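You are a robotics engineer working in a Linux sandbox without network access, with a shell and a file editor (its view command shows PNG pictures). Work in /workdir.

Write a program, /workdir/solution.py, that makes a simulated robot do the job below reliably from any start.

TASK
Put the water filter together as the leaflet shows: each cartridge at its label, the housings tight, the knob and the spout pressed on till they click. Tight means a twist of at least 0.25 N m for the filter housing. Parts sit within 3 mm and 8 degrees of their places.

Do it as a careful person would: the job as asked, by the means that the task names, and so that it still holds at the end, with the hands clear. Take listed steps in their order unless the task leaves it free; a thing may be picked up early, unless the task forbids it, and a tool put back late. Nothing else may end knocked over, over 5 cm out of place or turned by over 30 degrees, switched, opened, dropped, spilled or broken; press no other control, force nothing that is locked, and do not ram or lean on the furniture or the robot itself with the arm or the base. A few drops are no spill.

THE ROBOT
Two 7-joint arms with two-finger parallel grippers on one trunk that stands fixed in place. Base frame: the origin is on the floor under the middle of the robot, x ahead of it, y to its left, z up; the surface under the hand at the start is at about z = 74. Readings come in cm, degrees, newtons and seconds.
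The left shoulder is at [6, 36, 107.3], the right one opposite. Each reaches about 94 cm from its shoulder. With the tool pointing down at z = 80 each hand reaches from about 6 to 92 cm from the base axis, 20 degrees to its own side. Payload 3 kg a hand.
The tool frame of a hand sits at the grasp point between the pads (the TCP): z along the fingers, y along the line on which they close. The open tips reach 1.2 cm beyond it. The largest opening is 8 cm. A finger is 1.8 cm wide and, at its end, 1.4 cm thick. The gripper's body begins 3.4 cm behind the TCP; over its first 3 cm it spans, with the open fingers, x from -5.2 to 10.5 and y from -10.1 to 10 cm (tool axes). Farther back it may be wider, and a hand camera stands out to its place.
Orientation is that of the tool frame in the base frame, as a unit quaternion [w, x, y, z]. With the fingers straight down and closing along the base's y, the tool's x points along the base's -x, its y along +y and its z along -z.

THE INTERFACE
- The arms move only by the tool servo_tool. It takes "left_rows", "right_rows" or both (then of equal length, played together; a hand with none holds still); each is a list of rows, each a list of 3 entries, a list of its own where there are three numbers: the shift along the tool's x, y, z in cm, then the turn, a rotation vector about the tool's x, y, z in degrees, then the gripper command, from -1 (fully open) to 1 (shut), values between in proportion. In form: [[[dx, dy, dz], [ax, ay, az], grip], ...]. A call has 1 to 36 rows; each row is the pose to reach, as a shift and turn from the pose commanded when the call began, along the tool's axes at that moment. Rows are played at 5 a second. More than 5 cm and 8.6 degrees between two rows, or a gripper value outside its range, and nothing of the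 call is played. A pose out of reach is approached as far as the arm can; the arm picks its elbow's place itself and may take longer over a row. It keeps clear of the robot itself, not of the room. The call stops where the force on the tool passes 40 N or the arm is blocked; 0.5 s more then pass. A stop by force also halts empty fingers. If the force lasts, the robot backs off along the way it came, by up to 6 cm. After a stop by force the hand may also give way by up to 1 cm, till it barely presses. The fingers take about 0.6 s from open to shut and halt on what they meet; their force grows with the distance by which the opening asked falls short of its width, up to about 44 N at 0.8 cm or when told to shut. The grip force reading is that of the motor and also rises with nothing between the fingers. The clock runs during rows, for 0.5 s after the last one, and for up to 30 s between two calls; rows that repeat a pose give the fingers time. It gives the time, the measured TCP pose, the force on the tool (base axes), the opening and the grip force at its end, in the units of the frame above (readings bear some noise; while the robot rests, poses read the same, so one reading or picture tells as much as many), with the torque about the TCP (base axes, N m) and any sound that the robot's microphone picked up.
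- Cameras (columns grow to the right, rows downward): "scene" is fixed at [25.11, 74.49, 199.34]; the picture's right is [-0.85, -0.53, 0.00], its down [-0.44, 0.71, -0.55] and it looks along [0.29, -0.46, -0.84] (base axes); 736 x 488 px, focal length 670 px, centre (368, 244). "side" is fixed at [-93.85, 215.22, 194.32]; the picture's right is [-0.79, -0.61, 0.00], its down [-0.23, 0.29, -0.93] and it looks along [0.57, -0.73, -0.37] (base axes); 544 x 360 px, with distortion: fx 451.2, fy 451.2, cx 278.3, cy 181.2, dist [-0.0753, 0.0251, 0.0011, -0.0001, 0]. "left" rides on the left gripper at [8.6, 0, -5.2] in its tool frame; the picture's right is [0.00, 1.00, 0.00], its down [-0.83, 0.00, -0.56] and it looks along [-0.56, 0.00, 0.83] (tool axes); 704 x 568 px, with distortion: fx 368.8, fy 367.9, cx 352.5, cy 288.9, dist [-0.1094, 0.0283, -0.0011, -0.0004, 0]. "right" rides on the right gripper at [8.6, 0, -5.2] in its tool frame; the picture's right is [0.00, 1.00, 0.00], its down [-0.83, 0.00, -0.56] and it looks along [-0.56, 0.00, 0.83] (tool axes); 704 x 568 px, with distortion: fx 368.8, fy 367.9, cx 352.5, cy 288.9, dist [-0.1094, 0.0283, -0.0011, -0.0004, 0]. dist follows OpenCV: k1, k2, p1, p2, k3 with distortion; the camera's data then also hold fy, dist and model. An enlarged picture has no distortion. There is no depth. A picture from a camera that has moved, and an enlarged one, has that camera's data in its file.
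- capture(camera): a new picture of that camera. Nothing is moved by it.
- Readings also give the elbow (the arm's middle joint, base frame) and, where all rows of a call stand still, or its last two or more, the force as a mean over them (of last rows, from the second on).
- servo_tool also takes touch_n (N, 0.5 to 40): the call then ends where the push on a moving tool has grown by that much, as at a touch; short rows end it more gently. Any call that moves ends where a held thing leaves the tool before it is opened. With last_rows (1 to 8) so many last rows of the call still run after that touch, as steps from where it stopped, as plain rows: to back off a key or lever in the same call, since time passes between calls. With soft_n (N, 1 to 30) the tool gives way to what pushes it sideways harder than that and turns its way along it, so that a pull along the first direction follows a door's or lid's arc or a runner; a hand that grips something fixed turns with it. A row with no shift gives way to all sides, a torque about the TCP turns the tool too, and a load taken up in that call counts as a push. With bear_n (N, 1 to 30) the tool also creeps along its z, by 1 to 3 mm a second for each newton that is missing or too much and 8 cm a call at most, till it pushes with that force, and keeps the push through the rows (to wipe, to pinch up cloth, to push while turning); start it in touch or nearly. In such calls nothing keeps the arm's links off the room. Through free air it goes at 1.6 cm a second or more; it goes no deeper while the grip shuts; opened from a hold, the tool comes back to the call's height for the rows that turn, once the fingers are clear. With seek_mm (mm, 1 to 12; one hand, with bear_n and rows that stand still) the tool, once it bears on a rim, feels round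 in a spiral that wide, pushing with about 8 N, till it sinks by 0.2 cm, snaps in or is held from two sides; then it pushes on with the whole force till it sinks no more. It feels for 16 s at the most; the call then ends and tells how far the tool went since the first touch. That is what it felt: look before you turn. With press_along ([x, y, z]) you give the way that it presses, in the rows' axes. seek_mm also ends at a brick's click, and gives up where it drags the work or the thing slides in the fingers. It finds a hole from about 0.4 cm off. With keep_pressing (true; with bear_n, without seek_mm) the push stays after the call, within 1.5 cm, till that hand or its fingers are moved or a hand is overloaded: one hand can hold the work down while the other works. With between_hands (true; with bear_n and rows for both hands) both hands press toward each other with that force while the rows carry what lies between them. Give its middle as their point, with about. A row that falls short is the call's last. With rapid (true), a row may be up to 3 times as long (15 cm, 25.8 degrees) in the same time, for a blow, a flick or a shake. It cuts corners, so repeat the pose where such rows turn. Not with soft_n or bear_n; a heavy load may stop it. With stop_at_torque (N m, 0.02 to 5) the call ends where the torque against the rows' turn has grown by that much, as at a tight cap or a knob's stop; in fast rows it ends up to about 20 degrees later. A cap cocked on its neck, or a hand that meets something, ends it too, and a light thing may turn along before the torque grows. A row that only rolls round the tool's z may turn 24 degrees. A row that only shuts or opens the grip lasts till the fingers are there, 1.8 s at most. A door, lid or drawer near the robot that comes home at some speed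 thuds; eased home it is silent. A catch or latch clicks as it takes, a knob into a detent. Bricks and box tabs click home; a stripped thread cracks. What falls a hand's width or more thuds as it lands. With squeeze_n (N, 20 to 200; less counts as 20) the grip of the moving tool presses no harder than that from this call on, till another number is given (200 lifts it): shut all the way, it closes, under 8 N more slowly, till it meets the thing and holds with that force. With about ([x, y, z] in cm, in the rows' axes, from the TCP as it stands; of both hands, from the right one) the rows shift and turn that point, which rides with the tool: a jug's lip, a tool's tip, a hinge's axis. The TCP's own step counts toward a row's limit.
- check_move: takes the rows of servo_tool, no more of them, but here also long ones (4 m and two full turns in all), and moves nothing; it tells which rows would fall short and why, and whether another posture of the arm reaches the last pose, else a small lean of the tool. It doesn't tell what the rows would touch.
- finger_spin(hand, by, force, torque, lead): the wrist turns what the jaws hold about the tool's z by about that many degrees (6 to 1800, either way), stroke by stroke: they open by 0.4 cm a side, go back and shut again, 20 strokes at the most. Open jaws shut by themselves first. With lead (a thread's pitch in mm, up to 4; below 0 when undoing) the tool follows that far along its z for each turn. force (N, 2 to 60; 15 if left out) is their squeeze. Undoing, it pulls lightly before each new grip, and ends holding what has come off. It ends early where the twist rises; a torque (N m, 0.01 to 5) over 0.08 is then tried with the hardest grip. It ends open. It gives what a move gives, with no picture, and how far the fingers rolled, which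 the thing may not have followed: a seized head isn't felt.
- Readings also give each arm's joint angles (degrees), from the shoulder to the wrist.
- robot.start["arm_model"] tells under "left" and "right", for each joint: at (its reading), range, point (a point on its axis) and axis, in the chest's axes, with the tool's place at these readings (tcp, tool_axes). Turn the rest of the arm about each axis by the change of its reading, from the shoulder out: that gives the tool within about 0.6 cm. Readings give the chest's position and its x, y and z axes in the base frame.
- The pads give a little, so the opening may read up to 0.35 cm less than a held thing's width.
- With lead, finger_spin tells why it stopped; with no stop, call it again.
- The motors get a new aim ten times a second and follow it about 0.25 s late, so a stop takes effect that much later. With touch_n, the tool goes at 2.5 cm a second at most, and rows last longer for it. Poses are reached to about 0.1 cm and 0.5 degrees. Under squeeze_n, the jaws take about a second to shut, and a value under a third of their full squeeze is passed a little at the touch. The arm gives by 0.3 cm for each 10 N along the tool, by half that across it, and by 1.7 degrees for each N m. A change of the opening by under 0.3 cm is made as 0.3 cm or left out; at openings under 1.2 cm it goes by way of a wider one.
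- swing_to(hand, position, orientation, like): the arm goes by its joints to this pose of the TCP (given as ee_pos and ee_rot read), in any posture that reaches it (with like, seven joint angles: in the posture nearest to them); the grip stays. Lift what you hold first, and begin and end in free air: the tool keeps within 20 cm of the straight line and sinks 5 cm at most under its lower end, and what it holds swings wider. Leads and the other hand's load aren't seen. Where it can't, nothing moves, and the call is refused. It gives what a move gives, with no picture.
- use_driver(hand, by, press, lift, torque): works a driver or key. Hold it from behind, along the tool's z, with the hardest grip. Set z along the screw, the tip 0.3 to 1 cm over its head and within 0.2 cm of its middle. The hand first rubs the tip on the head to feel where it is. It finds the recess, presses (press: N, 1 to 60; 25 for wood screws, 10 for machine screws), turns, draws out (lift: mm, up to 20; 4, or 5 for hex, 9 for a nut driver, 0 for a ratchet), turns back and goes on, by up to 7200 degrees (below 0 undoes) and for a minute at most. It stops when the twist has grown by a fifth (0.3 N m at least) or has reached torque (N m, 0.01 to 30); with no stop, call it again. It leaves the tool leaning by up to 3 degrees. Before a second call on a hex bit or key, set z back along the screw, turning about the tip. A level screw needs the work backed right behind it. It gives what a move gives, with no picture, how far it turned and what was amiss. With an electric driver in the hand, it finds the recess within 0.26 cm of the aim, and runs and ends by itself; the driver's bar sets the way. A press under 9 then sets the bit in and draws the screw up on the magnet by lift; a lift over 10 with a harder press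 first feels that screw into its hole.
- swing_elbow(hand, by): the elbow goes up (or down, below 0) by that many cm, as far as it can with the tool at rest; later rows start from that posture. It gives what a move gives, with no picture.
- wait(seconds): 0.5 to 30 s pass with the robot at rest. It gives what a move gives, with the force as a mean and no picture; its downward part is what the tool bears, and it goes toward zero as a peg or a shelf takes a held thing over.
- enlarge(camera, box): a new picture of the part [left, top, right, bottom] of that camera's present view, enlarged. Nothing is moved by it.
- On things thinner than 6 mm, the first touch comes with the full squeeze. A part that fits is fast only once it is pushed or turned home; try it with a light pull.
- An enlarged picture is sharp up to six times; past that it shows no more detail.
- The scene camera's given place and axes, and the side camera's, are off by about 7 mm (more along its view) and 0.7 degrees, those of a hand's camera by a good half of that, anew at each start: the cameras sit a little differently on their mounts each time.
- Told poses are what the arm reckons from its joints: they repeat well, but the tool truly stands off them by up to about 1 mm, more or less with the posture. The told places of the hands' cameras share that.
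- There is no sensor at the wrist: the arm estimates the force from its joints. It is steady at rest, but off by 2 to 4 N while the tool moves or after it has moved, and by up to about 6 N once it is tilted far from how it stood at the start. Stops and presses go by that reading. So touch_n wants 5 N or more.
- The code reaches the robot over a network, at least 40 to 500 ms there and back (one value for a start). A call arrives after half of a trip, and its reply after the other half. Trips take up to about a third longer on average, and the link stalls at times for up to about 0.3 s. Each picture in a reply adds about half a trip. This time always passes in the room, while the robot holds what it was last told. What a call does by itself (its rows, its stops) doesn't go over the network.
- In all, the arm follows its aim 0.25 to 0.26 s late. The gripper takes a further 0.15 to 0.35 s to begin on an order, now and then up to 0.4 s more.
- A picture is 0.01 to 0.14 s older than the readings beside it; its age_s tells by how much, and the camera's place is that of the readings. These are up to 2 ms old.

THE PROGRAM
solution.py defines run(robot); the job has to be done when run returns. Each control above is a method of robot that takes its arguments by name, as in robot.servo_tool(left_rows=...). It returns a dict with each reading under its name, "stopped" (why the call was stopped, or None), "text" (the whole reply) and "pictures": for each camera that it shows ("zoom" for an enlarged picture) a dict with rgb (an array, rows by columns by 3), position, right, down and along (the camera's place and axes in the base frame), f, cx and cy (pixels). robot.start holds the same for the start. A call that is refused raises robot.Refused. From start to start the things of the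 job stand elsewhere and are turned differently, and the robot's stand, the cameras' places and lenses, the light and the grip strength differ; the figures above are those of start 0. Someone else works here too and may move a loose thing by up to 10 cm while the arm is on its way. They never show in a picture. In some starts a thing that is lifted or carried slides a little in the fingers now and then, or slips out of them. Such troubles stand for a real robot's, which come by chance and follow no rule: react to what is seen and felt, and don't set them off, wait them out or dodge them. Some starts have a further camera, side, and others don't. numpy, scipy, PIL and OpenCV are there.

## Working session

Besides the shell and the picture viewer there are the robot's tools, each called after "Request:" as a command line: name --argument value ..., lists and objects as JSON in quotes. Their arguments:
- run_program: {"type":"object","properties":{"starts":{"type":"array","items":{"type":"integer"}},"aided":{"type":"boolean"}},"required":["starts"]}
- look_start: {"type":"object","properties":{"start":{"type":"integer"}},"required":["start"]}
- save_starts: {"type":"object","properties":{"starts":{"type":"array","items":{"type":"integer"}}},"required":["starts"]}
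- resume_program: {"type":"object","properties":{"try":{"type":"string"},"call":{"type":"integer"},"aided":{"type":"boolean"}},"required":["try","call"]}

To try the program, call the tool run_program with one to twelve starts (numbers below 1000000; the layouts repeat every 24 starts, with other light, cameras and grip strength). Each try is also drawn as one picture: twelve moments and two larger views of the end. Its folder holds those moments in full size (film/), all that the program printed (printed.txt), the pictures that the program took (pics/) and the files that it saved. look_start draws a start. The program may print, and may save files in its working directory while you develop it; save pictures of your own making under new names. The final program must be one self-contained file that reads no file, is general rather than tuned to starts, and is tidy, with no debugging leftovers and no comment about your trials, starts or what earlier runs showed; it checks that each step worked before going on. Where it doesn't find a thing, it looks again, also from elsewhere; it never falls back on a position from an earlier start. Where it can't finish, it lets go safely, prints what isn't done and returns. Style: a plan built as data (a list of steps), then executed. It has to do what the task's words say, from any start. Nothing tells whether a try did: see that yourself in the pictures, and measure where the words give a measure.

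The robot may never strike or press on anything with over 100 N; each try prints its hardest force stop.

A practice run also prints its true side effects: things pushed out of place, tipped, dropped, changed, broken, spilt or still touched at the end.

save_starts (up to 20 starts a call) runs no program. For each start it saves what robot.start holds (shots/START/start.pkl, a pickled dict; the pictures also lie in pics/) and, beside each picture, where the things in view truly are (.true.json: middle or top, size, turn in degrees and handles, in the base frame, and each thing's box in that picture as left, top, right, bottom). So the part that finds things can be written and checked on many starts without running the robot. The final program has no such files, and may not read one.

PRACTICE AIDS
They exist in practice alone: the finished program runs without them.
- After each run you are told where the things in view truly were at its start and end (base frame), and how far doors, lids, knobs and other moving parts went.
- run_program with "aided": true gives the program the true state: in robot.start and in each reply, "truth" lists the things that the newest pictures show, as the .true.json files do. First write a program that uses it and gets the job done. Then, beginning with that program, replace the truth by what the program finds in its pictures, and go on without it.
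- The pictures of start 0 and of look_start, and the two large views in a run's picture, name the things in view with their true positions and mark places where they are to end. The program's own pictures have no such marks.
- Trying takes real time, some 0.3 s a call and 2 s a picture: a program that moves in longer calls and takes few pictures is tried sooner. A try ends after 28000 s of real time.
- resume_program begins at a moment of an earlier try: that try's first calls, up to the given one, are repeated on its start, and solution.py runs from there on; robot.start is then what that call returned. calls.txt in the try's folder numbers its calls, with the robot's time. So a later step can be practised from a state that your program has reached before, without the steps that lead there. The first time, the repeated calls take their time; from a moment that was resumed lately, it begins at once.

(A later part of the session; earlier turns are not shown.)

```bash
cd /workdir && cat src/50_parts.py src/60_scene.py
```

```text
# ----------------------------------------------------------------------------------- the parts
# A part's axes: z along its axis, toward the end that is up when it is fitted; from its middle.

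def surface(cylinder):
    ring = cylinder.radius * spokes(12 if cylinder.radius > 1 else 4) @ swing(Z, cylinder.axis).T
    return np.vstack([cylinder.centre + along * cylinder.axis + ring
                      for along in np.linspace(-cylinder.half, cylinder.half, int(cylinder.half * 1.2) + 2)])


@dataclass(eq=False)
class Kind(Shape):
    """A kind of part."""
    radius: float
    half: float
    colour: int                 # what it is spotted by
    anchors: tuple = (0.0,)     # where along its axis that colour is
    hole: float = 0.0           # the radius of a ring's hole
    reversible: bool = False
    holds: tuple = (0.0,)       # where along its axis it may be gripped; the first is for fitting it
    slant: float = 0.0          # how far the fingers may lean from its axis for that
    squeeze: float = 25.0

    @cached_property
    def balls(self):
        """Points on its surface, as balls of no size."""
        return np.pad(np.vstack([surface(solid) for solid in self.solids]), ((0, 0), (0, 1)))


def turned(walls, seams=(), holes=()):
    """The outline of a round part: its walls (radius, low, high), seams between colours, and holes in its ends."""
    def outline(eye):
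        pieces = [flanks(eye, 0 * Z, radius, low, high, int(2 * (high - low)) + 1) for radius, low, high in walls]
        for radius, z in ((walls[0][0], walls[0][1]), (walls[-1][0], walls[-1][2])):
            pieces.append(rim(eye, z * Z, radius, -1 if z * (eye[2] - z) > 0 else 1))
        pieces += [rim(eye, z * Z, radius, 1) for radius, z in seams]
        pieces += [rim(eye, z * Z, radius, count=int(8 + 12 * radius)) for radius, z in holes
                   if np.sign(z) * unit(eye - z * Z)[2] > 0.3]
        return join(pieces)
    return outline


def cartridge(name, colour):
    return Kind(name, skin_of(band(1.85, (-3.7, -2, 0, 2, 3.7), colour, 1), face(4.75, (0.9, 1.6), WHITE, 0.5),
                              face(-4.75, (0.9, 1.6), WHITE, 0.5)),
                turned([(1.88, -4.75, -4.15), (1.85, -4.15, 4.15), (1.88, 4.15, 4.75)], [(1.87, -4.15), (1.87, 4.15)],
                       [(0.55, -4.6), (0.55, 4.6)]),
                [post(-4.75 * Z, 1.9, 9.5)], 1.9, 4.75, colour, anchors=(-2.5, 0, 2.5), reversible=True,
                holds=(3.0, 0.0, -3.0), slant=30)


CARTRIDGES = [cartridge("sediment cartridge", YELLOW), cartridge("carbon cartridge", BLACK),
              cartridge("mineral cartridge", GREEN)]

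HOUSING = Kind("housing",
               skin_of(band(2.8, (4.2, 5.3), BLUE, 1), face(5.65, (1, 2.5), BLUE, 1), face(-5.65, (2.3,), GLASS, 0.2),
                       band(2.6, (-5.2, -3.5, -1, 2), GLASS, 1.2)),
               turned([(2.79, -5.62, 4.0), (2.86, 4.0, 5.3), (2.77, 5.3, 5.6)], [(2.86, 4.0)]),
               [post(-5.62 * Z, 2.9, 11.24)], 2.9, 5.62, BLUE, anchors=(4.75,),
               holds=(4.6, 1.5, -1.5, -4.3), squeeze=35)

KNOB = Kind("knob", skin_of(band(1.35, (-0.8, 0, 0.8), BLUE, 1), face(1.1, (0.7, 1.25), BLUE, 0.7), face(-1.1, (0.8, 1.25), BLUE, 0.7)),
            turned([(1.365, -1.01, 1.0)]), [post(-1.1 * Z, 1.4, 2.2)], 1.4, 1.1, BLUE, holds=(0.9, 0.0), slant=30, squeeze=45)

COLLAR = Kind("collar",
              skin_of(*[face(z, radii, colour, weight) for z in (-0.7, 0.7)
                        for radii, colour, weight in (((1.3, 1.65), PALE, 1), ((0.75,), WOOD, 0.3), ((2.2,), WOOD, 0.7))]),
              turned([(1.78, -0.68, 0.68)], holes=[(radius, z) for radius in (1.11, 1.8) for z in (-0.61, 0.61)]),
              [post(-0.7 * Z, 1.8, 1.4)], 1.8, 0.7, PALE, anchors=(0.7,), hole=1.15, reversible=True,
              holds=(0.9, 0.3), slant=30)

SEAL = Kind("seal", skin_of(face(0.2, (2.55, 2.75), RED, 1), face(-0.2, (2.55, 2.75), RED, 1)),
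            turned([(2.9, -0.13, 0.13)]),
            [post(-0.2 * Z, 2.9, 0.4)], 2.9, 0.2, RED, anchors=(0.2,), hole=2.4, reversible=True,
            holds=(0.45,), slant=20)

SPOUT_LINE = np.array([(0, 0, -8.1), *[(0, -3.6 * (1 - np.cos(a)), 3.9 + 3.6 * np.sin(a)) for a in np.linspace(0, np.pi, 9)],
                       (0, -7.2, 2.4)])
SPOUT_GRIP = np.array([0, -0.45, 5.6])


def spout_outline(eye):
    points, tangents = join([segment(start, end, int(2 * length(end - start))) for start, end in zip(SPOUT_LINE, SPOUT_LINE[1:])])
    across = unit(np.cross(eye - points, tangents))
    return join([(points + side * across, 0.7 * tangents) for side in (-0.6, 0.6)])


SPOUT = Kind("spout", None, spout_outline, [rod(start, end, 0.6) for start, end in zip(SPOUT_LINE, SPOUT_LINE[1:])], 0.6, 8.1, PALE,
             slant=20, squeeze=45)


@dataclass(eq=False)
class Thing:
    shape: Shape
    pose: Pose

    def solids(self):
        return [solid.moved(self.pose) for solid in self.shape.solids]

    @property
    def balls(self):
        return np.pad(self.pose.place(self.shape.balls[:, :3]), ((0, 0), (0, 1)))

    @property
    def tilt(self):
        return angle_between(self.pose.R[:, 2], Z)


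def seeds(kind, views, solids, low, high):
    """Places between two corners where the views agree on the kind's colour, the likeliest first."""
    heights = TABLE + (np.arange(0.4, 5.6, 0.55) if kind.hole else np.arange(1, 2 * kind.half + 5, 1.2))
    grid = np.stack(np.meshgrid(np.arange(low[0], high[0], 0.5), np.arange(low[1], high[1], 0.5), heights, indexing="ij"), -1)
    total, looks = np.zeros((2, *grid.shape[:3]), np.float32)
    for view in views:
        shares, seen = view.shades(grid.astype(np.float32), kind.colour)
        total += shares * seen
        looks += seen
    off = np.hypot(*np.mgrid[-4:4.1:0.5, -4:4.1:0.5])
    zones = [(off < 1.1, 1)]
    if kind.hole:
        zones = [((kind.hole < off) & (off < kind.radius), 1), (abs(off - kind.radius - 0.6) < 0.3, -0.7), (off < kind.hole - 0.4, -0.3)]
    votes = cv2.filter2D(total / (looks + 0.7), -1, sum(weight * zone / zone.sum() for zone, weight in zones))
    points, votes = grid[votes > 0.15], votes[votes > 0.15]
    for solid in solids:
        free = solid.distance(points) > -0.2
        points, votes = points[free], votes[free]
    while len(points):
        seed = points[votes.argmax()]
        yield seed
        apart = length((points - seed) * (1, 1, 0.6)) > 2.2
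        points, votes = points[apart], votes[apart]


def rating(kind, views, solids):
    """Rates poses by their likeness, less for being sunk into things or afloat over them."""
    def rate(poses):
        gap = clearances(*carried(poses, kind.balls), solids).min(1, initial=5)
        return likeness(poses, kind.skin, views)[0] - 0.3 * np.maximum(-gap - 0.25, 0) - 0.15 * np.maximum(gap - 0.3, 0)
    return rate


def refit(kind, pose, views, solids):
    """The pose fitted to the part's edges, and the share of them found; less if it neither stands nor lies level."""
    tilting = min(12 / kind.half, 12)
    pose, share = fit_outline(pose, kind.outline, views, (0.6, 0.6, 0.6, tilting, tilting, FIXED), (0.5, 0.4, 0.3, 0.2, 0.15), solids)
    axis = pose.R[:, 2] * (-1 if kind.reversible and pose.R[2, 2] < 0 else 1)
    flat = unit(axis * (1, 1, 0))
    standing = (np.eye(3) if axis[2] > 0 else DOWN, kind.half, (0.3, 0.3, FIXED, FIXED, FIXED, FIXED))
    lying = (np.stack([np.cross(Z, flat), Z, flat], 1), kind.radius - 0.05, (0.3, FIXED, 0.3, FIXED, tilting, FIXED))
    for (R, height, spread), floor in product((standing, lying), (TABLE, BOARD_TOP, PEG_SHOULDER, BASE_TOP)):
        if angle_between(axis, R[:, 2]) < 3 + 0.8 * tilting and abs(floor + height - pose.p[2]) < 0.4:
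            rested = fit_outline(Pose(np.append(pose.p[:2], floor + height), R), kind.outline, views, spread, (0.3, 0.2, 0.15), solids)
            if rested[1] > share - 0.15:
                return rested
    return Pose(pose.p, swing(Z, axis)), share - 0.15


def hollow_end(pose, views, solids):
    """Which end of the knob shows its dark hole: 1 the upper, -1 the lower."""
    hollow = {}
    for end in (1, -1):
        contrasts = [(0.25, 0.05)]
        for view in views:
            points = pose.place(np.vstack([0.15 * spokes(6), 0.9 * spokes(12)]) + end * KNOB.half * Z)
            tones, seen = view.tones(points)
            facing = end * pose.R[:, 2] @ unit(view.pose.p - pose.p)
            if seen.all() and facing > 0.25 and unhidden(points, view.pose.p, solids).all():
                contrasts.append((np.median(tones[6:, 2]) - tones[:6, 2].mean(), facing ** 2))
        values, weights = np.array(contrasts).T
        hollow[end] = np.average(values, weights=weights)
    return max(hollow, key=hollow.get)


def judged(kind, pose, views, solids):
    """The pose refitted, and its quality: over 1 for a part that is plainly there."""
    pose, share = refit(kind, pose, views, solids)
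    if kind is KNOB and hollow_end(pose, views, solids) > 0:
        pose = Pose(pose.p, pose.R @ DOWN)
    return pose, share + rating(kind, views, solids)(stack([pose]))[0]


def search(kind, views, solids, low, high):
    """The pose and quality of the likeliest part of this kind between two corners."""
    axes = [Z] if kind.hole else [Z, -Z] + [heading(angle) for angle in range(0, 360, 15)]
    resting = np.array([swing(Z, axis) for axis in axes])
    tilting = min(30 / kind.half, 15)
    best = (None, 0.0)
    for seed in islice(seeds(kind, views, solids, low, high), 8):
        near = [solid for solid in solids if solid.distance(seed) < 2 * kind.half + 5]
        seeing = sorted((view for view in views if view.shows(view.project(seed))), key=lambda view: length(view.pose.p - seed))[:6]
        rate = rating(kind, seeing, near)
        starts = [Pose(seed + rise * Z - anchor * R[:, 2], R) for rise in (-1, 0, 1) for anchor in kind.anchors for R in resting]
        ratings, tried = rate(stack(starts)), []
        for k in np.argsort(-ratings):
            if len(tried) < 4 and ratings[k] > 0.15 and all(angle_between(starts[k].R[:, 2], axis) > 35 for axis in tried):
                tried.append(starts[k].R[:, 2])
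                pose, score = climb(starts[k], rate, (0.6, 0.6, 0.6, tilting, tilting, 0))
                if score > max(0.45, best[1] - 0.8):
                    best = max(best, judged(kind, pose, seeing, solids), key=lambda found: found[1])
        if best[1] > 1.45:
            break
    return best


# ----------------------------------------------------------------------------------- the scene

ON_LEVEL = (0.6, 0.6, FIXED, FIXED, FIXED, 3)
PLAIN = 1.15
STOCK = [HOUSING] * 3 + CARTRIDGES + [KNOB, SPOUT, COLLAR] + [SEAL] * 3


class Scene:
    """Where things are. The poses of fitted parts are in the base's axes."""

    def __init__(self):
        self.fixtures = {}
        self.loose = []
        self.fitted = []

    @property
    def base(self):
        return self.fixtures[BASE]

    def parts(self, without=None):
        fitted = [Thing(part.shape, self.base.times(part.pose)) for part in self.fitted if part is not without]
        return fitted + [part for part in self.loose if part is not without]

    def solids(self, without=None):
        things = [Thing(shape, pose) for shape, pose in self.fixtures.items()] + self.parts(without)
        return [solid for thing in things for solid in thing.solids()]

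    def masked(self, views, without=None):
        """The views with all other parts set aside."""
        bodies = [surface(part.solids()[-1]) for part in self.parts(without)]
        return [view.without(bodies) for view in views]

    def spot_base(self, views):
        pose, score = spot(BASE.skin, views, lattice(np.arange(48, 92, 1), np.arange(-28, 24, 1.5), (BASE_TOP,)), np.arange(-135, -44, 6))
        if score < 0.6:
            raise Setback("the base is not in sight")
        self.fixtures[BASE] = pose

    def track_base(self, views, solids):
        pose, share = fit_outline(self.base, BASE.outline, views, ON_LEVEL, (0.7, 0.5, 0.3, 0.2, 0.12, 0.1), solids)
        if share < 0.55:
            raise Setback("the base is not where it was")
        self.fixtures[BASE] = pose

    def read_labels(self, views):
        """The cartridge that belongs on each neck, by its label's colour."""
        def share(kind, label):
            shares, seen = join([view.shades(self.base.place(label + frame(3.3, 0.7, 0.5)), kind.colour) for view in views])
            return shares[seen].mean()

        return max(permutations(CARTRIDGES), key=lambda kinds: sum(map(share, kinds, LABELS)))

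    def find_fixtures(self, views):
        x, y, _ = self.base.p
        for shape, xs, ys, z, yaws in (
                (ROOM, np.arange(90, 130, 1), np.arange(-90, -40, 1), TABLE, [0]),
                (LEAFLET, np.arange(x + 5, x + 35, 1.5), np.arange(y - 20, y + 20, 2), TABLE, np.arange(-110, -69, 5)),
                (SEAL_BOARD, np.arange(48, 92, 2), np.arange(y + 15, y + 55, 2), BOARD_TOP, np.arange(-130, -49, 10)),
                (SPOUT_BOARD, np.arange(48, 92, 2), np.arange(y - 55, y - 15, 2), BOARD_TOP, np.arange(-130, -49, 10))):
            pose, score = spot(shape.skin, views, lattice(xs, ys, (z,)), yaws)
            if score < 0.6:
                raise Setback(f"the {shape.name} is not in sight")
            self.fixtures[shape] = pose

    def refit_fixtures(self, views):
        for shape in (ROOM, LEAFLET, SEAL_BOARD, SPOUT_BOARD):
            self.fixtures[shape] = fit_outline(self.fixtures[shape], shape.outline, views, ON_LEVEL, (1, 0.7, 0.5, 0.3))[0]

    def find_parts(self, views):
        """Finds all parts that are not fitted."""
        self.loose, wanted = [], list(STOCK)
        for part in self.fitted:
            wanted.remove(part.shape)
        for kind in wanted:
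            pose, quality = self.find(kind, self.masked(views), self.solids(), (30, self.fixtures[ROOM].p[1]), (self.fixtures[ROOM].p[0], 66))
            if quality > PLAIN - 0.15:
                self.loose.append(Thing(kind, pose))

    def find(self, kind, views, solids, low, high):
        if kind is not SPOUT:
            return search(kind, views, solids, low, high)
        board = self.fixtures[SPOUT_BOARD]
        return judged_spout(Pose(board.place(HOLDER + SPOUT.half * Z), board.R), views, solids)

    def track(self, part, views):
        """Finds a part again at or near its place."""
        views, solids = self.masked(views, part), self.solids(part)
        if part.shape is SPOUT:
            pose, quality = judged_spout(part.pose, views, solids)
        else:
            pose, quality = max(judged(part.shape, part.pose, views, solids),
                                search(part.shape, views, solids, part.pose.p - 6, part.pose.p + 6), key=lambda found: found[1])
        if quality < PLAIN:
            raise Setback(f"the {part.shape.name} is not where it was")
        part.pose = pose

    def confirm(self, part, view):
        """Corrects a part's place by a picture from just above it."""
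        kind, views, solids = part.shape, self.masked([view], part), self.solids(part)
        spread = (0.3, 0.3, FIXED, FIXED, FIXED, 4 if kind is SPOUT or 20 < part.tilt < 160 else FIXED)
        pose, share = fit_outline(part.pose, kind.outline, views, spread, (0.5, 0.35, 0.25, 0.15, 0.1), solids, axes=np.eye(3))
        if share < 0.3 or length(pose.p - part.pose.p) > 0.7:
            raise Setback(f"the {kind.name} is not where it was")
        part.pose = pose

    def see_held(self, arm, view):
        """Corrects how the held part sits between the fingers."""
        kind, start = arm.held.shape, arm.pose.times(arm.held.pose)
        pose, share = fit_outline(start, kind.outline, [view], (0.4, 0.03, 0.4, FIXED, 5, FIXED), (0.6, 0.45, 0.3, 0.2, 0.12, 0.1), axes=arm.pose.R)
        if share < 0.3:
            raise Setback(f"the {kind.name} is not seen in the fingers")
        arm.held.pose = arm.pose.inverse().times(pose)

    def check_seat(self, part, views):
        kind, seat = part.shape, self.base.times(part.pose)
        pose, share = fit_outline(seat, kind.outline, views, (0.3, 0.3, 0.4, 5, 5, 8 if kind is SPOUT else FIXED),
                                  (0.5, 0.4, 0.3, 0.2, 0.15, 0.1), self.solids())
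        if share < 0.3 or length(pose.p - seat.p) > 0.3 or length(turn_vector(seat.R.T @ pose.R)) > 8:
            raise Setback(f"the {kind.name} does not sit at its place")


def at_rest(kind, pose):
    """The pose in which a part comes to rest on the table when it is let go of in this one."""
    axis = pose.R[:, 2]
    if abs(axis[2]) > 0.7:
        return Pose(np.append(pose.p[:2], TABLE + kind.half), swing(Z, np.sign(axis[2]) * Z))
    return Pose(np.append(pose.p[:2], TABLE + kind.radius), swing(Z, unit(axis * (1, 1, 0))))


def judged_spout(pose, views, solids):
    pose, share = fit_outline(pose, SPOUT.outline, views, (0.4, 0.4, 0.2, 2, 2, 10), (0.6, 0.5, 0.4, 0.3, 0.2, 0.15), solids)
    return pose, 0.85 + share
```

```bash
cd /workdir && cat src/70_planning.py src/80_fitting.py
```

```text
# ------------------------------------------------------------------------------------ planning

RISES = (0, 2.5, 6)
TWISTS = np.arange(0, 360, 7.5)
STROKE = 1.6            # in radii of the part that is rolled


class Move(NamedTuple):
    """One arm meets a part at one pose of its tool and leaves it at another."""
    cost: float
    arm: Arm
    part: Thing
    pick: Pose
    put: Pose


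def opening_for(kind):
    return min(FULL_OPENING, 2 * kind.radius + (0.9 if kind is SEAL else 1.4))


def about_z(pose, twists):
    """The stack of this pose turned about z by each angle."""
    turns = turn(np.outer(twists, Z))
    return Pose(turns @ pose.p, turns @ pose.R)


def grips(kind, final):
    """Poses of the tool in the part's axes that keep the hand's body off the part."""
    pitches = np.arange(-180, 180, 10)
    if kind is SPOUT:
        return [Pose(SPOUT_GRIP, tool_axes(twist, pitch)) for twist in (-90, 90) for pitch in pitches[abs(pitches) <= kind.slant]]
    options = product(pitches[abs(pitches) <= kind.slant], kind.holds[:1], (0,)) if final or kind is SEAL else product(
        pitches, kind.holds, (0, 0.5, 0.9) if kind.half < 2 else (0, 0.8))
    poses = [Pose(hold * Z, tool_axes(0, pitch)).nudged(np.array([0, 0, -back, 0, 0, 0])) for pitch, hold, back in options
             if hold * np.cos(np.radians(pitch)) + back < max(1.0, 2 * kind.half)]
    if 1 < kind.half < 2 and not final:
        poses += [Pose(-0.3 * X, np.stack([Y, Z, X], 1))]
    return [pose for pose in poses if clearances(*carried(stack([pose]), BODY_BALLS), kind.solids).min() > -0.1]


def best_picks(arm, part, options, solids):
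    """For each grip that the arm can take: its cost, the grip and the tool's pose; the cheapest first."""
    kind = part.shape
    ends = [part.pose, Pose(part.pose.p, part.pose.R @ DOWN)][:1 + kind.reversible]
    twists = [0] if kind is SPOUT else TWISTS
    found = []
    for end, (number, grip) in product(ends, enumerate(options)):
        local = about_z(grip, twists)
        places, turns = end.place(local.p), end.R @ local.R
        for k in np.flatnonzero((turns[:, 2, 2] < -0.45) & (abs(turns[:, 2, 1]) < 0.52)):
            found.append((number, Pose(places[k], turns[k])))
    if not found:
        return []
    poses = stack([pose for _, pose in found])
    costs = arm.strain(poses, solids, opening_for(kind), RISES) + 6 * abs(poses.R[:, 2, 1])
    costs += (arm.chain.twist(poses) / 120) ** 2
    if kind.half > 2:
        costs += 5 * length(part.pose.local(poses.p)[:, :2])
    best = {}
    for k in np.argsort(costs):
        number, pose = found[k]
        if costs[k] < np.inf:
            best.setdefault(number, (costs[k], options[number], pose))
    return list(best.values())


def fittings(arm, kind, grip, seat, solids):
    """The tool's poses that put a part so gripped at its seat, and their costs; the camera should face the labels."""
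    local = about_z(grip, [0] if kind is SPOUT else TWISTS)
    poses = Pose(seat.place(local.p), seat.R @ local.R)
    return poses, arm.strain(poses, solids, opening_for(kind) - 0.5, RISES) + 1.5 * (1 + poses.R[:, :, 0] @ seat.R[:, 1])


def stagings(arm, kind, grip, places, solids):
    """The tool's poses that set a part so gripped on the table, standing if that can be, and their costs."""
    slack = 26 if kind.half < 2 else 2
    poses, costs = [], []
    for lean in range(-70, 71, 10):
        part = Pose(0 * Z, tool_axes(0, lean)).times(grip.inverse())
        tilt = angle_between(part.R[:, 2], Z)
        tilt = min(tilt, 180 - tilt) if kind.reversible else tilt
        if min(tilt, abs(tilt - 90)) <= slack and (tilt < 45 or not kind.hole):
            height = TABLE - part.place(kind.balls[:, :3])[:, 2].min()
            for place, twist in product(places, TWISTS[::2]):
                poses.append(Pose(np.append(place[:2], height) - turn(twist * Z) @ (part.p * (1, 1, 0)), tool_axes(twist, lean)))
                crosswise = abs((turn(twist * Z) @ part.R[:, 2])[0])
                costs.append(place[2] + (tilt / 10 if tilt < 45 else 12 + abs(tilt - 90) / 10 + 3 * crosswise))
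    if not poses:
        return None, np.array([np.inf])
    poses = stack(poses)
    return poses, arm.strain(poses, solids, opening_for(kind), RISES[::2]) + costs + (arm.chain.twist(poses) / 150) ** 2


def free_places(scene, part):
    """A few roomy places on the table for both arms to reach: x, y and a cost."""
    places = lattice(np.arange(42, 56, 3), np.arange(-16, 17, 4), (TABLE + 1.5,))
    room = np.min([gaps for solid in scene.solids(part) if (gaps := solid.distance(places)).max() > 2], 0)
    places[:, 2] = 6 * ramp(room, 12, 5) + length(places[:, :2] - (48, 0)) / 12
    return places[np.argsort(places[:, 2] + 99 * (room < 4.5))[:2]]


def carrying_moves(scene, arm, part, options, endings):
    """Moves that begin with one of these grips and end at the best of the poses that endings gives for it."""
    solids, found = scene.solids(part), []
    for cost, grip, pick in best_picks(arm, part, options, solids):
        if all(cost < move.cost - 1 for move in found):
            puts, costs = endings(grip, solids)
            k = costs.argmin()
            if costs[k] < np.inf:
                found.append(Move(cost + costs[k], arm, part, pick, puts.item(k)))
    return found


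def moves_to_seat(scene, arm, part, seat):
    return carrying_moves(scene, arm, part, grips(part.shape, True),
                          lambda grip, solids: fittings(arm, part.shape, grip, seat, solids))


def moves_to_table(scene, arm, part, seat):
    places = free_places(scene, part)
    return carrying_moves(scene, arm, part, grips(part.shape, False),
                          lambda grip, solids: stagings(arm, part.shape, grip, places, solids))


def strokes_to_grip(scene, arm, part, way):
    """How many strokes roll a lying part along way till it can be gripped; None if it meets something first."""
    kind, solids = part.shape, scene.solids(part)
    now = clearances(*carried(stack([level(0, 0, 0)]), part.balls), solids)[0]
    for strokes in range(1, 6):
        rolled = Thing(kind, part.pose.shifted(strokes * STROKE / 2 * kind.radius * way))
        if (clearances(*carried(stack([level(0, 0, 0)]), rolled.balls), solids)[0] < np.minimum(now, 0) - 0.4).any():
            return None
        if best_picks(arm, rolled, grips(kind, False), solids):
            return strokes
    return None


def fingertips_at(points):
    """The stack of tool poses, leaning and turned in many ways, that put the lowest corner of the shut fingers at these points."""
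    leans = [0 * Z] + [lean * heading(side) for lean in (20, 35, 50) for side in range(0, 360, 30)]
    turns = np.array([turn(lean) @ tool_axes(twist) for lean, twist in product(leans, TWISTS[::2])])
    corners = (turns @ (np.tanh(-10 * turns[:, 2]) * (0.9, 1.3, TIP))[..., None])[..., 0]
    return Pose(np.vstack([point - corners for point in points]), np.tile(turns, (len(points), 1, 1)))


def rolling_moves(scene, arm, part, seat):
    """Strokes of the fingertips over a lying part that roll it out of a tight place."""
    kind, axis, solids, found = part.shape, part.pose.R[:, 2], scene.solids(part), []
    if kind.half < 2 or abs(axis[2]) > 0.3:
        return found
    for way in np.outer((1, -1), unit(np.cross(Z, axis))):
        strokes = strokes_to_grip(scene, arm, part, way)
        if strokes is None:
            continue
        picks = fingertips_at(part.pose.p + kind.radius * (0.95 * Z - 0.3 * way) + np.outer((-0.4, 0, 0.4), kind.half * axis))
        puts = picks.shifted(STROKE * kind.radius * way)
        costs = arm.strain(picks, solids, 0, RISES) + 2 * abs(picks.R[:, :, 1] @ way) + abs(part.pose.local(picks.p)[:, 2]) / 2
        live = costs < np.inf
        costs[live] += arm.strain(puts.item(live), solids, 0, RISES) if live.any() else 0
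        k = costs.argmin()
        if costs[k] < np.inf:
            found.append(Move(costs[k] + 5 * strokes, arm, part, picks.item(k), puts.item(k)))
    return found


def viewpoints(arm, points, solids, hiding, count):
    """Poses from which the arm's camera sees these points well, from different sides."""
    target = points.mean(0)
    options = lattice((21, 27, 35, 45), np.arange(-90, 136, 22.5), (15, 30, 45))
    poses = stack([viewpoint(target, *option) for option in options])
    eyes = poses.p + poses.R @ CAMERA_PLACE
    costs = arm.strain(poses, solids, FULL_OPENING) + options[:, 0] / 6 + abs(options[:, 2] - 32) / 20 + (options[:, 1] / 90) ** 2
    costs[clearances(*carried(poses, finger_balls(FULL_OPENING)), solids).min(1) < 2.5] = np.inf
    for k in np.flatnonzero(costs < np.inf):
        costs[k] += 10 * (1 - unhidden(points, eyes[k], hiding).mean())
    chosen = []
    while len(chosen) < count and costs.min() < np.inf:
        k = costs.argmin()
        chosen.append(poses.item(k))
        costs = costs + 8 * ramp(angle_between(eyes - target, eyes[k] - target), 42, 10)
    return chosen


# ---------------------------------------------------------------------- what the hands do close up

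def take_firmly(arm, kind):
    arm.grip(0, squeeze_n=kind.squeeze)
    arm.pause()
    if not 2 * min(kind.radius, kind.half) - 0.6 < arm.width < 2 * kind.radius + 0.3:
        raise Setback(f"the fingers missed the {kind.name}")


def take_lightly(arm, kind):
    """Closes just so far that the soft ring is held and stays round."""
    opening = 2 * kind.radius - 0.04
    for _ in range(10):
        arm.grip(opening)
        arm.pause()
        force = arm.read("gripper_force")
        if 0.3 <= force <= 2.2 and abs(arm.width - opening) < 0.15:
            return
        opening += 0.012 if force > 1 else -0.015
        arm.grip(opening + 0.6)
    raise Setback(f"the {kind.name} could not be held")


def let_go(arm, rise):
    opening, arm.held = opening_for(arm.held.shape) - 0.3, None
    arm.grip(max(opening, arm.width))
    arm.line(arm.pose.shifted(rise * way_up(arm.pose.R)), step=1.2)


def aim(arm, put, target):
    """The tool's pose near put that brings the held part's axis and middle to target's."""
    axis = put.R @ arm.held.pose.R[:, 2]
    R = swing(axis, np.sign(axis @ target.R[:, 2]) * target.R[:, 2]) @ put.R
    return Pose(target.p - R @ arm.held.pose.p, R)


def downward(arm):
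    return (arm.pose.R.T @ -Z).tolist()


def lower(arm, goal):
    """Lowers the tool toward goal and a little beyond, till it touches; gives its height over goal."""
    arm.line(goal.shifted(-0.5 * Z), step=0.4, touch_n=6)
    check_hold(arm)
    return arm.pose.p[2] - goal.p[2]


def check_hold(arm):
    if "left the tool" in (arm.reply["stopped"] or "") and arm.held.shape is not SEAL or arm.width < 0.5:
        raise Setback(f"the {arm.held.shape.name} slipped out of the fingers")


def slip_on(arm, goal):
    """Lowers the held part onto or into its place, feeling for the way where it meets a rim."""
    for _ in range(3):
        if lower(arm, goal) < 0.4:
            return
        arm.play([arm.pose] * 4, bear_n=8, seek_mm=4, press_along=downward(arm))
        goal = Pose(np.append(arm.pose.p[:2], goal.p[2]), goal.R)
    raise Setback(f"the {arm.held.shape.name} does not go on")


def lay_round(arm, goal):
    arm.line(goal, step=0.4)


def screw_on(arm, goal):
    slip_on(arm, goal)
    for _ in range(4):
        arm.reply = arm.robot.finger_spin(hand=arm.name, by=720, force=25, torque=0.4, lead=3)
        arm.opening = arm.width
        tight = "rose to the torque" in arm.reply["text"]
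        if tight:
            break
    let_go(arm, 8)
    arm.unwind()
    if not tight:
        raise Setback("the housing does not get tight")


def press_on(arm, goal):
    slip_on(arm, goal)
    for force in (25, 30):
        arm.play([arm.pose] * 15, bear_n=force, press_along=downward(arm))
        if "heard" in arm.reply["text"]:
            return
    raise Setback(f"the {arm.held.shape.name} does not click")


class Step(NamedTuple):
    """One part to fit. Heights are counted from its seat, where its middle ends in the base's axes."""
    panel: int          # on the leaflet
    name: str
    kind: Kind          # None for the cartridge that the label at this seat asks for
    seat: np.ndarray
    entry: float        # the height at which it is just clear of what it goes on
    rest: float         # the height to which it is lowered
    fit: Callable


PLAN = [
    *[Step(2, f"seal round neck {k + 1}", SEAL, NECKS[k] + 0.2 * Z, 2.8, 0.9, lay_round) for k in (2, 1, 0)],
    *[Step(3, f"cartridge at label {k + 1}", None, NECKS[k] + 4.75 * Z, 2.8, 0, slip_on) for k in (0, 1, 2)],
    *[Step(4, f"housing tight on neck {k + 1}", HOUSING, NECKS[k] + 6.05 * Z, 9.1, 0.75, screw_on) for k in (0, 1, 2)],
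    Step(5, "knob clicked on its stem", KNOB, STEM + 1.1 * Z, 1.6, 0.3, press_on),
    Step(6, "collar over the socket", COLLAR, SOCKET + 0.7 * Z, 2.2, 0.1, slip_on),
    Step(7, "spout clicked into the socket", SPOUT, SOCKET + 7.8 * Z, 2.5, 0.3, press_on),
]
```

```bash
cd /workdir && cat src/90_job.py dev/log.py; cat exp/t10.py exp/live.py
```

```text
# ------------------------------------------------------------------------------------- the job

SETBACKS = 6
MOVES = 12
UNSEEN = [block((30, -200, 0), (200, 200, 92)), block((76, -200, 0), (200, 200, 101)), block((-100, -200, 0), (200, -52, 300))]
CLUTTER = block((30, -200, 0), (200, 200, 87))

# For the left hand, and mirrored for the right: a target from the base's middle, distance, twist and slant.
SURVEY = [((0, 30, -2), 48, 0, 20), ((2, 36, -2), 45, 45, 32), ((2, 20, -2), 45, -35, 30), ((11, 30, -2), 40, 0, 18),
          ((-18, 20, -2), 45, 0, 8)]
CALIBRATION = [((-2.5, 2, 0), *way) for way in ((36, 0, 20), (27, -50, 35), (28, 35, 35), (20, 0, 30), (22, -20, 12), (30, -85, 28))]


class Job:
    def __init__(self, robot):
        self.arms = [Arm(robot, name) for name in ("left", "right")]
        self.scene = Scene()
        self.cartridges = None
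        self.lost = True
        self.done = []

    def make_room(self, arm, solids):
        for other in self.arms:
            if other is not arm:
                other.park(solids)

    def tour(self, arm, poses, solids):
        """The views from those of these poses that the arm gets to."""
        self.make_room(arm, solids)
        views = []
        for pose in poses:
            try:
                arm.travel(pose, solids)
            except Setback:
                continue
            views.append(arm.look())
        return views

    def round_base(self, arm, ways):
        return [viewpoint(self.scene.base.p + np.multiply(target, (1, arm.side, 1)), distance, arm.side * twist, slant)
                for target, distance, twist, slant in ways]

    def survey(self):
        """Looks over the whole table with both hands and finds everything anew."""
        scene, views = self.scene, []
        for arm in self.arms:
            views += self.tour(arm, [viewpoint(np.array([68, 4 * arm.side, BASE_TOP]), 46, 0, 25)], UNSEEN)
            scene.spot_base(views)
            views += self.tour(arm, self.round_base(arm, SURVEY), UNSEEN)
        scene.find_fixtures(views)
        if self.cartridges is None:
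            self.cartridges = scene.read_labels(self.calibrate(self.arms[1]) + self.calibrate(self.arms[0]))
            for view in views:
                view.update()
        scene.track_base(scene.masked(views), [])
        scene.refit_fixtures(views)
        scene.find_parts(views)
        self.lost = False

    def calibrate(self, arm):
        """Finds how the hand's camera sits, from the base's labels seen from several sides."""
        scene = self.scene
        spout = Thing(SPOUT, scene.fixtures[SPOUT_BOARD].times(level(*HOLDER + SPOUT.half * Z)))
        views = self.tour(arm, self.round_base(arm, CALIBRATION), scene.solids() + spout.solids() + [CLUTTER])
        pose, share = fit_outline(scene.base, BASE.outline, views, (1, 1, 0.03, FIXED, FIXED, 3),
                                  (1.2, 1, 0.7, 0.5, 0.3, 0.2, 0.12, 0.1), calibrate=True)
        if len(views) < 4 or share < 0.6:
            raise Setback(f"the {arm.name} camera could not be calibrated")
        scene.fixtures[BASE] = Pose(np.append(pose.p[:2], BASE_TOP), pose.R)
        return views

    def inspect(self, arm, thing, without):
        """Two close views of a part, from different sides."""
        poses = viewpoints(arm, thing.balls[::3, :3], self.scene.solids(), self.scene.solids(without), 2)
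        return self.tour(arm, poses, self.scene.solids())

    def kind_for(self, step):
        return step.kind or self.cartridges[np.argmin(length(np.array(NECKS) - step.seat))]

    def choose(self, steps, arms, parts):
        """The best next move: to a step's seat if that can be, else toward a better grip."""
        ways = ((moves_to_seat, self.fit), (moves_to_table, self.set_down), (rolling_moves, self.roll))
        for (planner, make), step in product(ways, steps):
            seat = self.scene.base.times(level(*step.seat + step.rest * Z))
            found = [move for arm, part in product(arms, parts) if part.shape is self.kind_for(step)
                     for move in planner(self.scene, arm, part, seat)]
            if found:
                return make, min(found, key=lambda move: move.cost), step
        raise Setback("no part for it can be taken")

    def reach(self, move, opening):
        """Goes over the part and sees that it is still there; gives the tool's pose at it."""
        arm, part = move.arm, move.part
        grip = part.pose.inverse().times(move.pick)
        arm.opening = opening
        arm.travel(move.pick.shifted(RISES[-1] * way_up(move.pick.R)), self.scene.solids())
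        self.scene.confirm(part, arm.look())
        return part.pose.times(grip)

    def take(self, move):
        """Goes to the part and grips it."""
        arm, part, kind = move.arm, move.part, move.part.shape
        pick = self.reach(move, opening_for(kind))
        if not arm.line(pick.shifted(1.5 * way_up(pick.R)), step=0.5, touch_n=9) or not arm.line(pick, step=0.4, touch_n=7):
            raise Setback(f"the fingers met something on their way to the {kind.name}")
        arm.settle(pick)
        (take_lightly if kind is SEAL else take_firmly)(arm, kind)
        held = arm.pose.inverse().times(part.pose)
        arm.held, arm.source = Thing(kind, held.shifted(-held.p[1] * Y)), arm.pose
        self.scene.loose.remove(part)

    def lift(self, arm):
        arm.line(arm.pose.shifted((4.5 if arm.held.shape is SPOUT else 2.5) * way_up(arm.pose.R)), step=0.5)
        check_hold(arm)

    def line_up(self, arm, put, step):
        """Brings the held part right over its seat, by pictures of both; gives the tool's pose at the seat."""
        scene = self.scene
        seat, hover = level(*step.seat + step.rest * Z), (step.entry - step.rest + 1.5) * Z
        goal = scene.base.times(aim(arm, put, seat))
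        arm.travel(goal.shifted(hover), scene.solids(), step=2.5)
        for _ in range(4):
            view = arm.look()
            scene.see_held(arm, view)
            scene.track_base([view if arm.held.shape.hole else view.without([arm.pose.place(arm.held.balls[:, :3])])], scene.solids())
            goal = scene.base.times(aim(arm, put, seat))
            off = length(goal.shifted(hover).p - arm.pose.p)
            arm.line(goal.shifted(hover), step=1)
            if off < 0.4:
                break
        arm.settle(goal.shifted(hover))
        return goal

    def fit(self, move, step):
        """Takes the part, fits it and sees that it sits."""
        arm = move.arm
        put = self.scene.base.inverse().times(move.put)
        self.take(move)
        self.lift(arm)
        step.fit(arm, self.line_up(arm, put, step))
        if arm.held:
            let_go(arm, step.entry + 3)
        self.check(arm, step)

    def set_down(self, move, step):
        """Takes the part and sets it on the table, to be taken anew."""
        arm, scene = move.arm, self.scene
        target = move.put.times(move.pick.inverse()).times(move.part.pose)
        self.take(move)
        self.lift(arm)
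        arm.travel(move.put.shifted(3 * Z), scene.solids(), step=2.5)
        scene.see_held(arm, arm.look())
        goal = aim(arm, move.put, target)
        arm.line(goal.shifted(1.5 * Z), step=1)
        lower(arm, goal)
        scene.loose.append(Thing(move.part.shape, at_rest(move.part.shape, arm.pose.times(arm.held.pose))))
        let_go(arm, RISES[-1])

    def roll(self, move, step):
        """Rolls a lying part a little way under the shut fingers."""
        arm, stroke = move.arm, move.put.p - move.pick.p
        pick = self.reach(move, 0)
        arm.line(pick.shifted(1.5 * way_up(pick.R)), step=1)
        arm.line(pick.shifted(-0.5 * Z), step=0.3, touch_n=5)
        arm.line(arm.pose.shifted(stroke), step=0.25, bear_n=6, press_along=downward(arm))
        arm.line(arm.pose.shifted(4 * Z), step=0.5)
        move.part.pose = move.part.pose.shifted(stroke / 2)

    def check(self, arm, step):
        """Sees that the part is at its seat."""
        scene = self.scene
        part = Thing(self.kind_for(step), level(*step.seat))
        scene.fitted.append(part)
        seen = Thing(part.shape, scene.base.times(part.pose))
        views = self.inspect(arm, seen, part)
        scene.fitted.remove(part)
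        scene.track_base(scene.masked(views), scene.solids() + seen.solids())
        scene.check_seat(part, views)
        scene.fitted.append(part)
        self.done.append(step.name)

    def advance(self, steps):
        """Makes one move toward these steps."""
        if self.lost:
            self.survey()
        _, move, _ = self.choose(steps, self.arms, self.scene.loose)
        self.scene.track(move.part, self.inspect(move.arm, move.part, move.part))
        make, move, step = self.choose(steps, [move.arm], [move.part])
        make(move, step)

    def recover(self):
        """Puts back what a hand holds and gets the hands clear of the table."""
        self.lost = True
        for arm in self.arms:
            if arm.held:
                with suppress(Setback):
                    check_hold(arm)
                    arm.travel(arm.source.shifted(4.5 * Z), self.scene.solids(), step=2.5)
                    lower(arm, arm.source)
                let_go(arm, RISES[-1])
            elif arm.pose.p[2] < 92:
                arm.grip(min(arm.width + 1.2, FULL_OPENING))
                arm.line(arm.pose.shifted(4 * way_up(arm.pose.R)), step=1.2)

    def carry_out(self, panel):
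        """Does the steps of one panel of the leaflet, in any order; tells whether all are done."""
        setbacks = 0
        for _ in range(MOVES * len(panel)):
            steps = [step for step in panel if step.name not in self.done]
            if not steps or setbacks >= SETBACKS:
                break
            try:
                self.advance(steps)
            except Setback as setback:
                print(f"{steps[0].name}: {setback}")
                setbacks += 1
                self.recover()
        return all(step.name in self.done for step in panel)


def run(robot):
    job = Job(robot)
    for _, panel in groupby(PLAN, key=lambda step: step.panel):
        if not job.carry_out(list(panel)):
            print("Not done:", "; ".join(step.name for step in PLAN if step.name not in job.done))
            break
    for arm in job.arms:
        with suppress(Setback):
            arm.park(job.scene.solids() or UNSEEN)


# ===== development logging =====
import time as _time, pickle as _pickle, traceback as _tb, os as _os, builtins as _b
np.set_printoptions(precision=2, suppress=True, linewidth=200)
_LOG = open('log.txt', 'w'); _S = dict(clock=0, n=0, calls=0, truth={}, meta=[], job=None, quiet=0); _T0 = _time.time()
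_NAMES = {'housing': 'filter housing', 'knob': 'flow knob', 'collar': 'spout collar', 'seal': 'housing seal', 'spout': 'swivel spout', 'base': 'filter base'}
def log(*a): _b.print('%5.0f c%-4d' % (_S['clock'], _S['calls']), *a, file=_LOG); _LOG.flush()
def print(*a): log('!!!', *a); _b.print(*a)
def _true(name, p):
    c = [t for t in _S['truth'].get(_NAMES.get(name, name), [])]
    if not c: return ''
    t = min(c, key=lambda t: length(np.array(t['centre']) - p))
    return 'TRUE d %s tilt %s yaw %s' % (np.array(t['centre']) - p, t.get('tilt'), t.get('yaw'))
class _Robot:
    def __init__(s, r): s._r = r; s.start = r.start; s.Refused = r.Refused
    def __getattr__(s, name):
        def call(**k):
            r = getattr(s._r, name)(**k); _S['calls'] += 1; _S['clock'] = r.get('clock', _S['clock'])
            if r.get('truth'):
                T = {}
                for t in r['truth']: T.setdefault(t['name'], []).append(t)
                _S['truth'].update(T)
            if name in ('swing_elbow', 'swing_to'): log('    ', name, k['hand'], np.round(r[k['hand'] + '_joint angles']), r['stopped'] or '')
            if name in ('servo_tool', 'finger_spin', 'wait'):
                opts = {a: (np.round(b, 2).tolist() if a == 'press_along' else b) for a, b in k.items() if not a.endswith('rows')}
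                h = k.get('hand') or ('left' if 'left_rows' in k else 'right' if 'right_rows' in k else _S.get('h', 'left')); _S['h'] = h
                extra = [l for l in r['text'].split('\n') if any(w in l for w in ('heard', 'since the', 'reach', 'rolled', 'short'))]
                if opts and name != 'wait' or r['stopped'] or extra or r[h + '_gripper_force'] > .25 and name == 'wait':
                    log('    ', name[:5], h[0], opts, np.array(r[h + '_ee_pos']), 'F', r[h + '_force'], 'w', r[h + '_gripper_width'], 'gf', r[h + '_gripper_force'], (r['stopped'] or '')[:90], *[e[:150] for e in extra])
            return r
        return call
def _wrap(owner, name, before=None, after=None):
    f = getattr(owner, name) if not isinstance(owner, dict) else owner[name]
    def g(*a, **k):
        if before: before(*a, **k)
        t = _time.process_time(); r = f(*a, **k)
        if after: after(r, _time.process_time() - t, *a, **k)
        return r
    if isinstance(owner, dict): owner[name] = g
    else: setattr(owner, name, g)
def _looked(v, t, arm):
    v.number = _S['calls']; j = _S['job']
    _S['meta'].append(dict(call=v.number, hand=arm.name, told=tuple(v.told), f=v.focal, middle=v.middle, pose=tuple(arm.pose), width=arm.width, mount=arm.mount.copy(), white=arm.white,
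        held=arm.held and (arm.held.shape.name, tuple(arm.held.pose)), truth=dict(_S['truth']), tag=_S.get('tag'),
        fixtures={k.name: tuple(p) for k, p in j.scene.fixtures.items()}, loose=[(p.shape.name, tuple(p.pose)) for p in j.scene.loose], fitted=[(p.shape.name, tuple(p.pose)) for p in j.scene.fitted]))
    _pickle.dump(_S['meta'], open('meta.pkl', 'wb'))
_wrap(Arm, 'look', after=_looked)
def _draw(tag, views, pose, outline):
    for v in views[:2]:
        im = np.clip((v.rgb - 5) * (200 / np.percentile(v.rgb, 98)), 0, 255).astype('u1'); im[v.open == 0] = im[v.open == 0] * .8
        for q in v.project(pose.place(outline(pose.local(v.pose.p))[0])):
            if abs(q).max() < 3000: cv2.circle(im, (int(q[0] * 16), int(q[1] * 16)), 18, (255, 0, 255), -1, cv2.LINE_AA, 4)
        cv2.putText(im, '%d %s' % (v.number, tag), (5, 25), 0, .8, (255, 255, 0), 2)
        cv2.imwrite('d%04d_%s.jpg' % (v.number, tag), im[:, :, ::-1])
def _fitted(r, t, pose, outline, views, spread, reaches, *a, **k):
    caller = _tb.extract_stack(limit=4)[-3].name
    if caller in ('refit', 'refit_fixtures'): return
    name = next((s.name for s in [BASE, *STOCK] if s.outline is outline), '?'); R = k.get('axes', np.eye(3))
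    log('  fit', caller, name, [v.number for v in views[:3]], 'share %.2f' % r[1], 'moved', (r[0].p - pose.p) @ R, turn_vector(r[0].R @ pose.R.T) @ R, 'at', r[0].p, _true(name, r[0].place((0, -3.6, 0) if name == 'spout' else (0, 0, 0))),
        ('yaw %.1f' % bearing(r[0].R[:, 0])) if name in ('base', 'spout') else '')
    if len(views) < 3: _draw(caller + '_' + name.split()[0], views, r[0], outline)
_wrap(globals(), 'fit_outline', after=_fitted)
def _parts(r, t, scene, views):
    log('parts (%.0f s cpu, total %.0f)' % (t, _time.process_time()))
    for p in scene.loose: log('    ', p.shape.name, p.pose.p, 'tilt %.0f' % p.tilt, _true(p.shape.name, p.pose.p))
_wrap(Scene, 'find_parts', after=_parts)
def _tracked(r, t, scene, p, views):
    log('  track', p.shape.name, p.pose.p, 'tilt %.0f' % p.tilt, _true(p.shape.name, p.pose.p), '%.1fs' % t); _draw('track', views, p.pose, p.shape.outline)
_wrap(Scene, 'track', after=_tracked)
def _chosen(r, t, *a):
    make, m, step = r
    f = lambda p: 'tw %d lean %d' % (m.arm.chain.twist(p), angle_between(p.R[:, 2], -Z))
    log('  move', make.__name__, step.name[-1], m.arm.name, m.part.shape.name, m.part.pose.p, 'cost %.1f pick[%s] put[%s]' % (m.cost, f(m.pick), f(m.put)), m.put.p, '%.1fs' % t)
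_wrap(Job, 'choose', after=_chosen)
_wrap(Job, 'carry_out', before=lambda j, s: (log('=====', s[0].name, 'real %.0f cpu %.0f' % (_time.time() - _T0, _time.process_time())), _S.update(tag=s[0].name)))
_wrap(Job, '__init__', after=lambda r, t, j, robot: _S.update(job=j))
_wrap(Job, 'calibrate', after=lambda r, t, j, arm: log('mount', arm.name, arm.mount))
_travel = Arm.travel
def _travel_logged(arm, *a, **k):
    try: return _travel(arm, *a, **k)
    except Setback as e: log('  travel failed:', e); raise
Arm.travel = _travel_logged
_run = run
def run(robot):
    try: _run(_Robot(robot))
    except BaseException: log(_tb.format_exc()); raise
    finally: log('END real %.0f cpu %.0f' % (_time.time() - _T0, _time.process_time()))
from t7 import *
import time
class FR: pass
def show(m,how):
    f=lambda p:'tw %4d lean %2d'%(m.arm.chain.twist(p),angle_between(p.R[:,2],-Z))
    part=m.put.times(m.pick.inverse()).times(m.part.pose)
    return '%s %s %s %s cost %.1f pick[%s] put[%s] at %s tilt %d'%(how.__name__[-7:],m.arm.name,m.part.shape.name[:7],m.part.pose.p.round(),m.cost,f(m.pick),f(m.put),part.p.round(),angle_between(part.R[:,2],Z))
def simulate(sc,arms,out=print):
    steps=[st._replace(kind=st.kind or CARTRIDGES[np.argmin(length(np.array(NECKS)-st.seat))]) for st in PLAN]; ok=True
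    for group in (steps[:3],steps[3:6],steps[6:9],steps[9:10],steps[10:11],steps[11:]):
        group=list(group); n=0
        while group:
            t=time.time(); n+=1; M=[]
            for how in (moves_to_seat,moves_to_table,rolling_moves):
                for st in group:
                    seat=sc.base.times(level(*st.seat+st.rest*Z))
                    M=sorted([m for a in arms for p in sc.loose if p.shape is st.kind for m in how(sc,a,p,seat)],key=lambda m:m.cost)
                    if M: break
                if M: break
            if not M or n>16:
                out('  NONE',[st.name for st in group],[p.pose.p.round() for p in sc.loose if p.shape in [st.kind for st in group]]); ok=False
                for st in group: sc.loose.remove([p for p in sc.loose if p.shape is st.kind][0]); sc.fitted.append(Thing(st.kind,level(*st.seat)))
                break
            m=M[0]; out('  %.1fs'%(time.time()-t),show(m,how)); part=m.part
            if how is moves_to_seat: sc.loose.remove(part); sc.fitted.append(Thing(st.kind,level(*st.seat))); group=[g for g in group if g is not st]
            elif how is moves_to_table: part.pose=at_rest(part.shape,m.put.times(m.pick.inverse()).times(part.pose))
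            else: part.pose=part.pose.shifted((m.put.p-m.pick.p)/2)
    return ok
def load_scene(s):
    r=FR(); r.start=pickle.load(open(f'/workdir/shots/{s-24}/start.pkl','rb')); arms=[Arm(r,'left'),Arm(r,'right')]
    W=world(s); sc=Scene(); sc.fixtures={w.shape:w.pose for w in sorted(W[:5],key=lambda w:w.shape is not ROOM)}; sc.loose=W[5:]; return sc,arms
if __name__=='__main__':
  for s in map(int,sys.argv[1:]):
    sc,arms=load_scene(s); print(s,sc.base.p); simulate(sc,arms)
import sys,glob,pickle; sys.path.insert(0,'/workdir')
from lib import *
from data import sheet
np.set_printoptions(precision=2,suppress=True,linewidth=190)
K={k.name:k for k in [HOUSING,KNOB,COLLAR,SEAL,BASE,ROOM,LEAFLET,SEAL_BOARD,SPOUT_BOARD,SPOUT]+CARTRIDGES}
NAMES={'housing':'filter housing','knob':'flow knob','collar':'spout collar','seal':'housing seal','spout':'swivel spout'}
class A: pass
class Run:
    def __init__(s,name):
        s.d=glob.glob('/workdir/runs/'+name)[0]; M=pickle.load(open(s.d+'/meta.pkl','rb'))
        F=sorted(glob.glob(s.d+'/pics/*_zoom.png'),key=lambda f:int(f.split('/')[-1].split('_')[0]))[-len(M):]
        for m,f in zip(M,F): m['file']=f
        s.M={m['call']:m for m in M}; s.mount={m['hand']:m['mount'] for m in M}
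    def view(s,c):
        m=s.M[c]; a=A(); a.name=m['hand']; a.mount=s.mount[a.name].copy(); a.white=m['white']; a.pose=Pose(*m['pose']); a.width=m['width']
        a.held=m['held'] and Thing(K[m['held'][0]],Pose(*m['held'][1]))
        p,R=m['told']; rgb=np.ascontiguousarray(cv2.imread(m['file'])[:,:,::-1])
        v=View(dict(right=R[:,0],down=R[:,1],along=R[:,2],position=p,f=m['f'],cx=m['middle'][0]+.5,cy=m['middle'][1]+.5,rgb=rgb),a); v.raw=rgb; v.meta=m; v.number=c; return v
    def scene(s,c):
        m=s.M[c]; sc=Scene(); sc.fixtures={K[n]:Pose(*p) for n,p in m['fixtures'].items()}
        sc.loose=[Thing(K[n],Pose(*p)) for n,p in m['loose']]; sc.fitted=[Thing(K[n],Pose(*p)) for n,p in m['fitted']]; return sc
def crop(v,items,R,n=600,c=None):
    c=items[0][1].p if c is None else c; q=v.project(c); r=R*v.focal/length(c-v.pose.p); k=r/(n/2); T=np.array([[k,0,q[0]-r],[0,k,q[1]-r]])
    im=cv2.warpAffine(v.raw,T,(n,n),flags=cv2.WARP_INVERSE_MAP|cv2.INTER_CUBIC); im=np.clip(im*(200/np.percentile(im,98)),0,255).astype('u1')
    for kind,pose in items:
        for p in (v.project(pose.place(kind.outline(pose.local(v.pose.p))[0]))-q+r)/k:
            if abs(p).max()<5000: cv2.circle(im,(int(p[0]*16),int(p[1]*16)),22,(255,0,255),-1,cv2.LINE_AA,4)
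    cv2.putText(im,str(v.number),(5,22),0,.7,(255,255,0),2)
    return im
```

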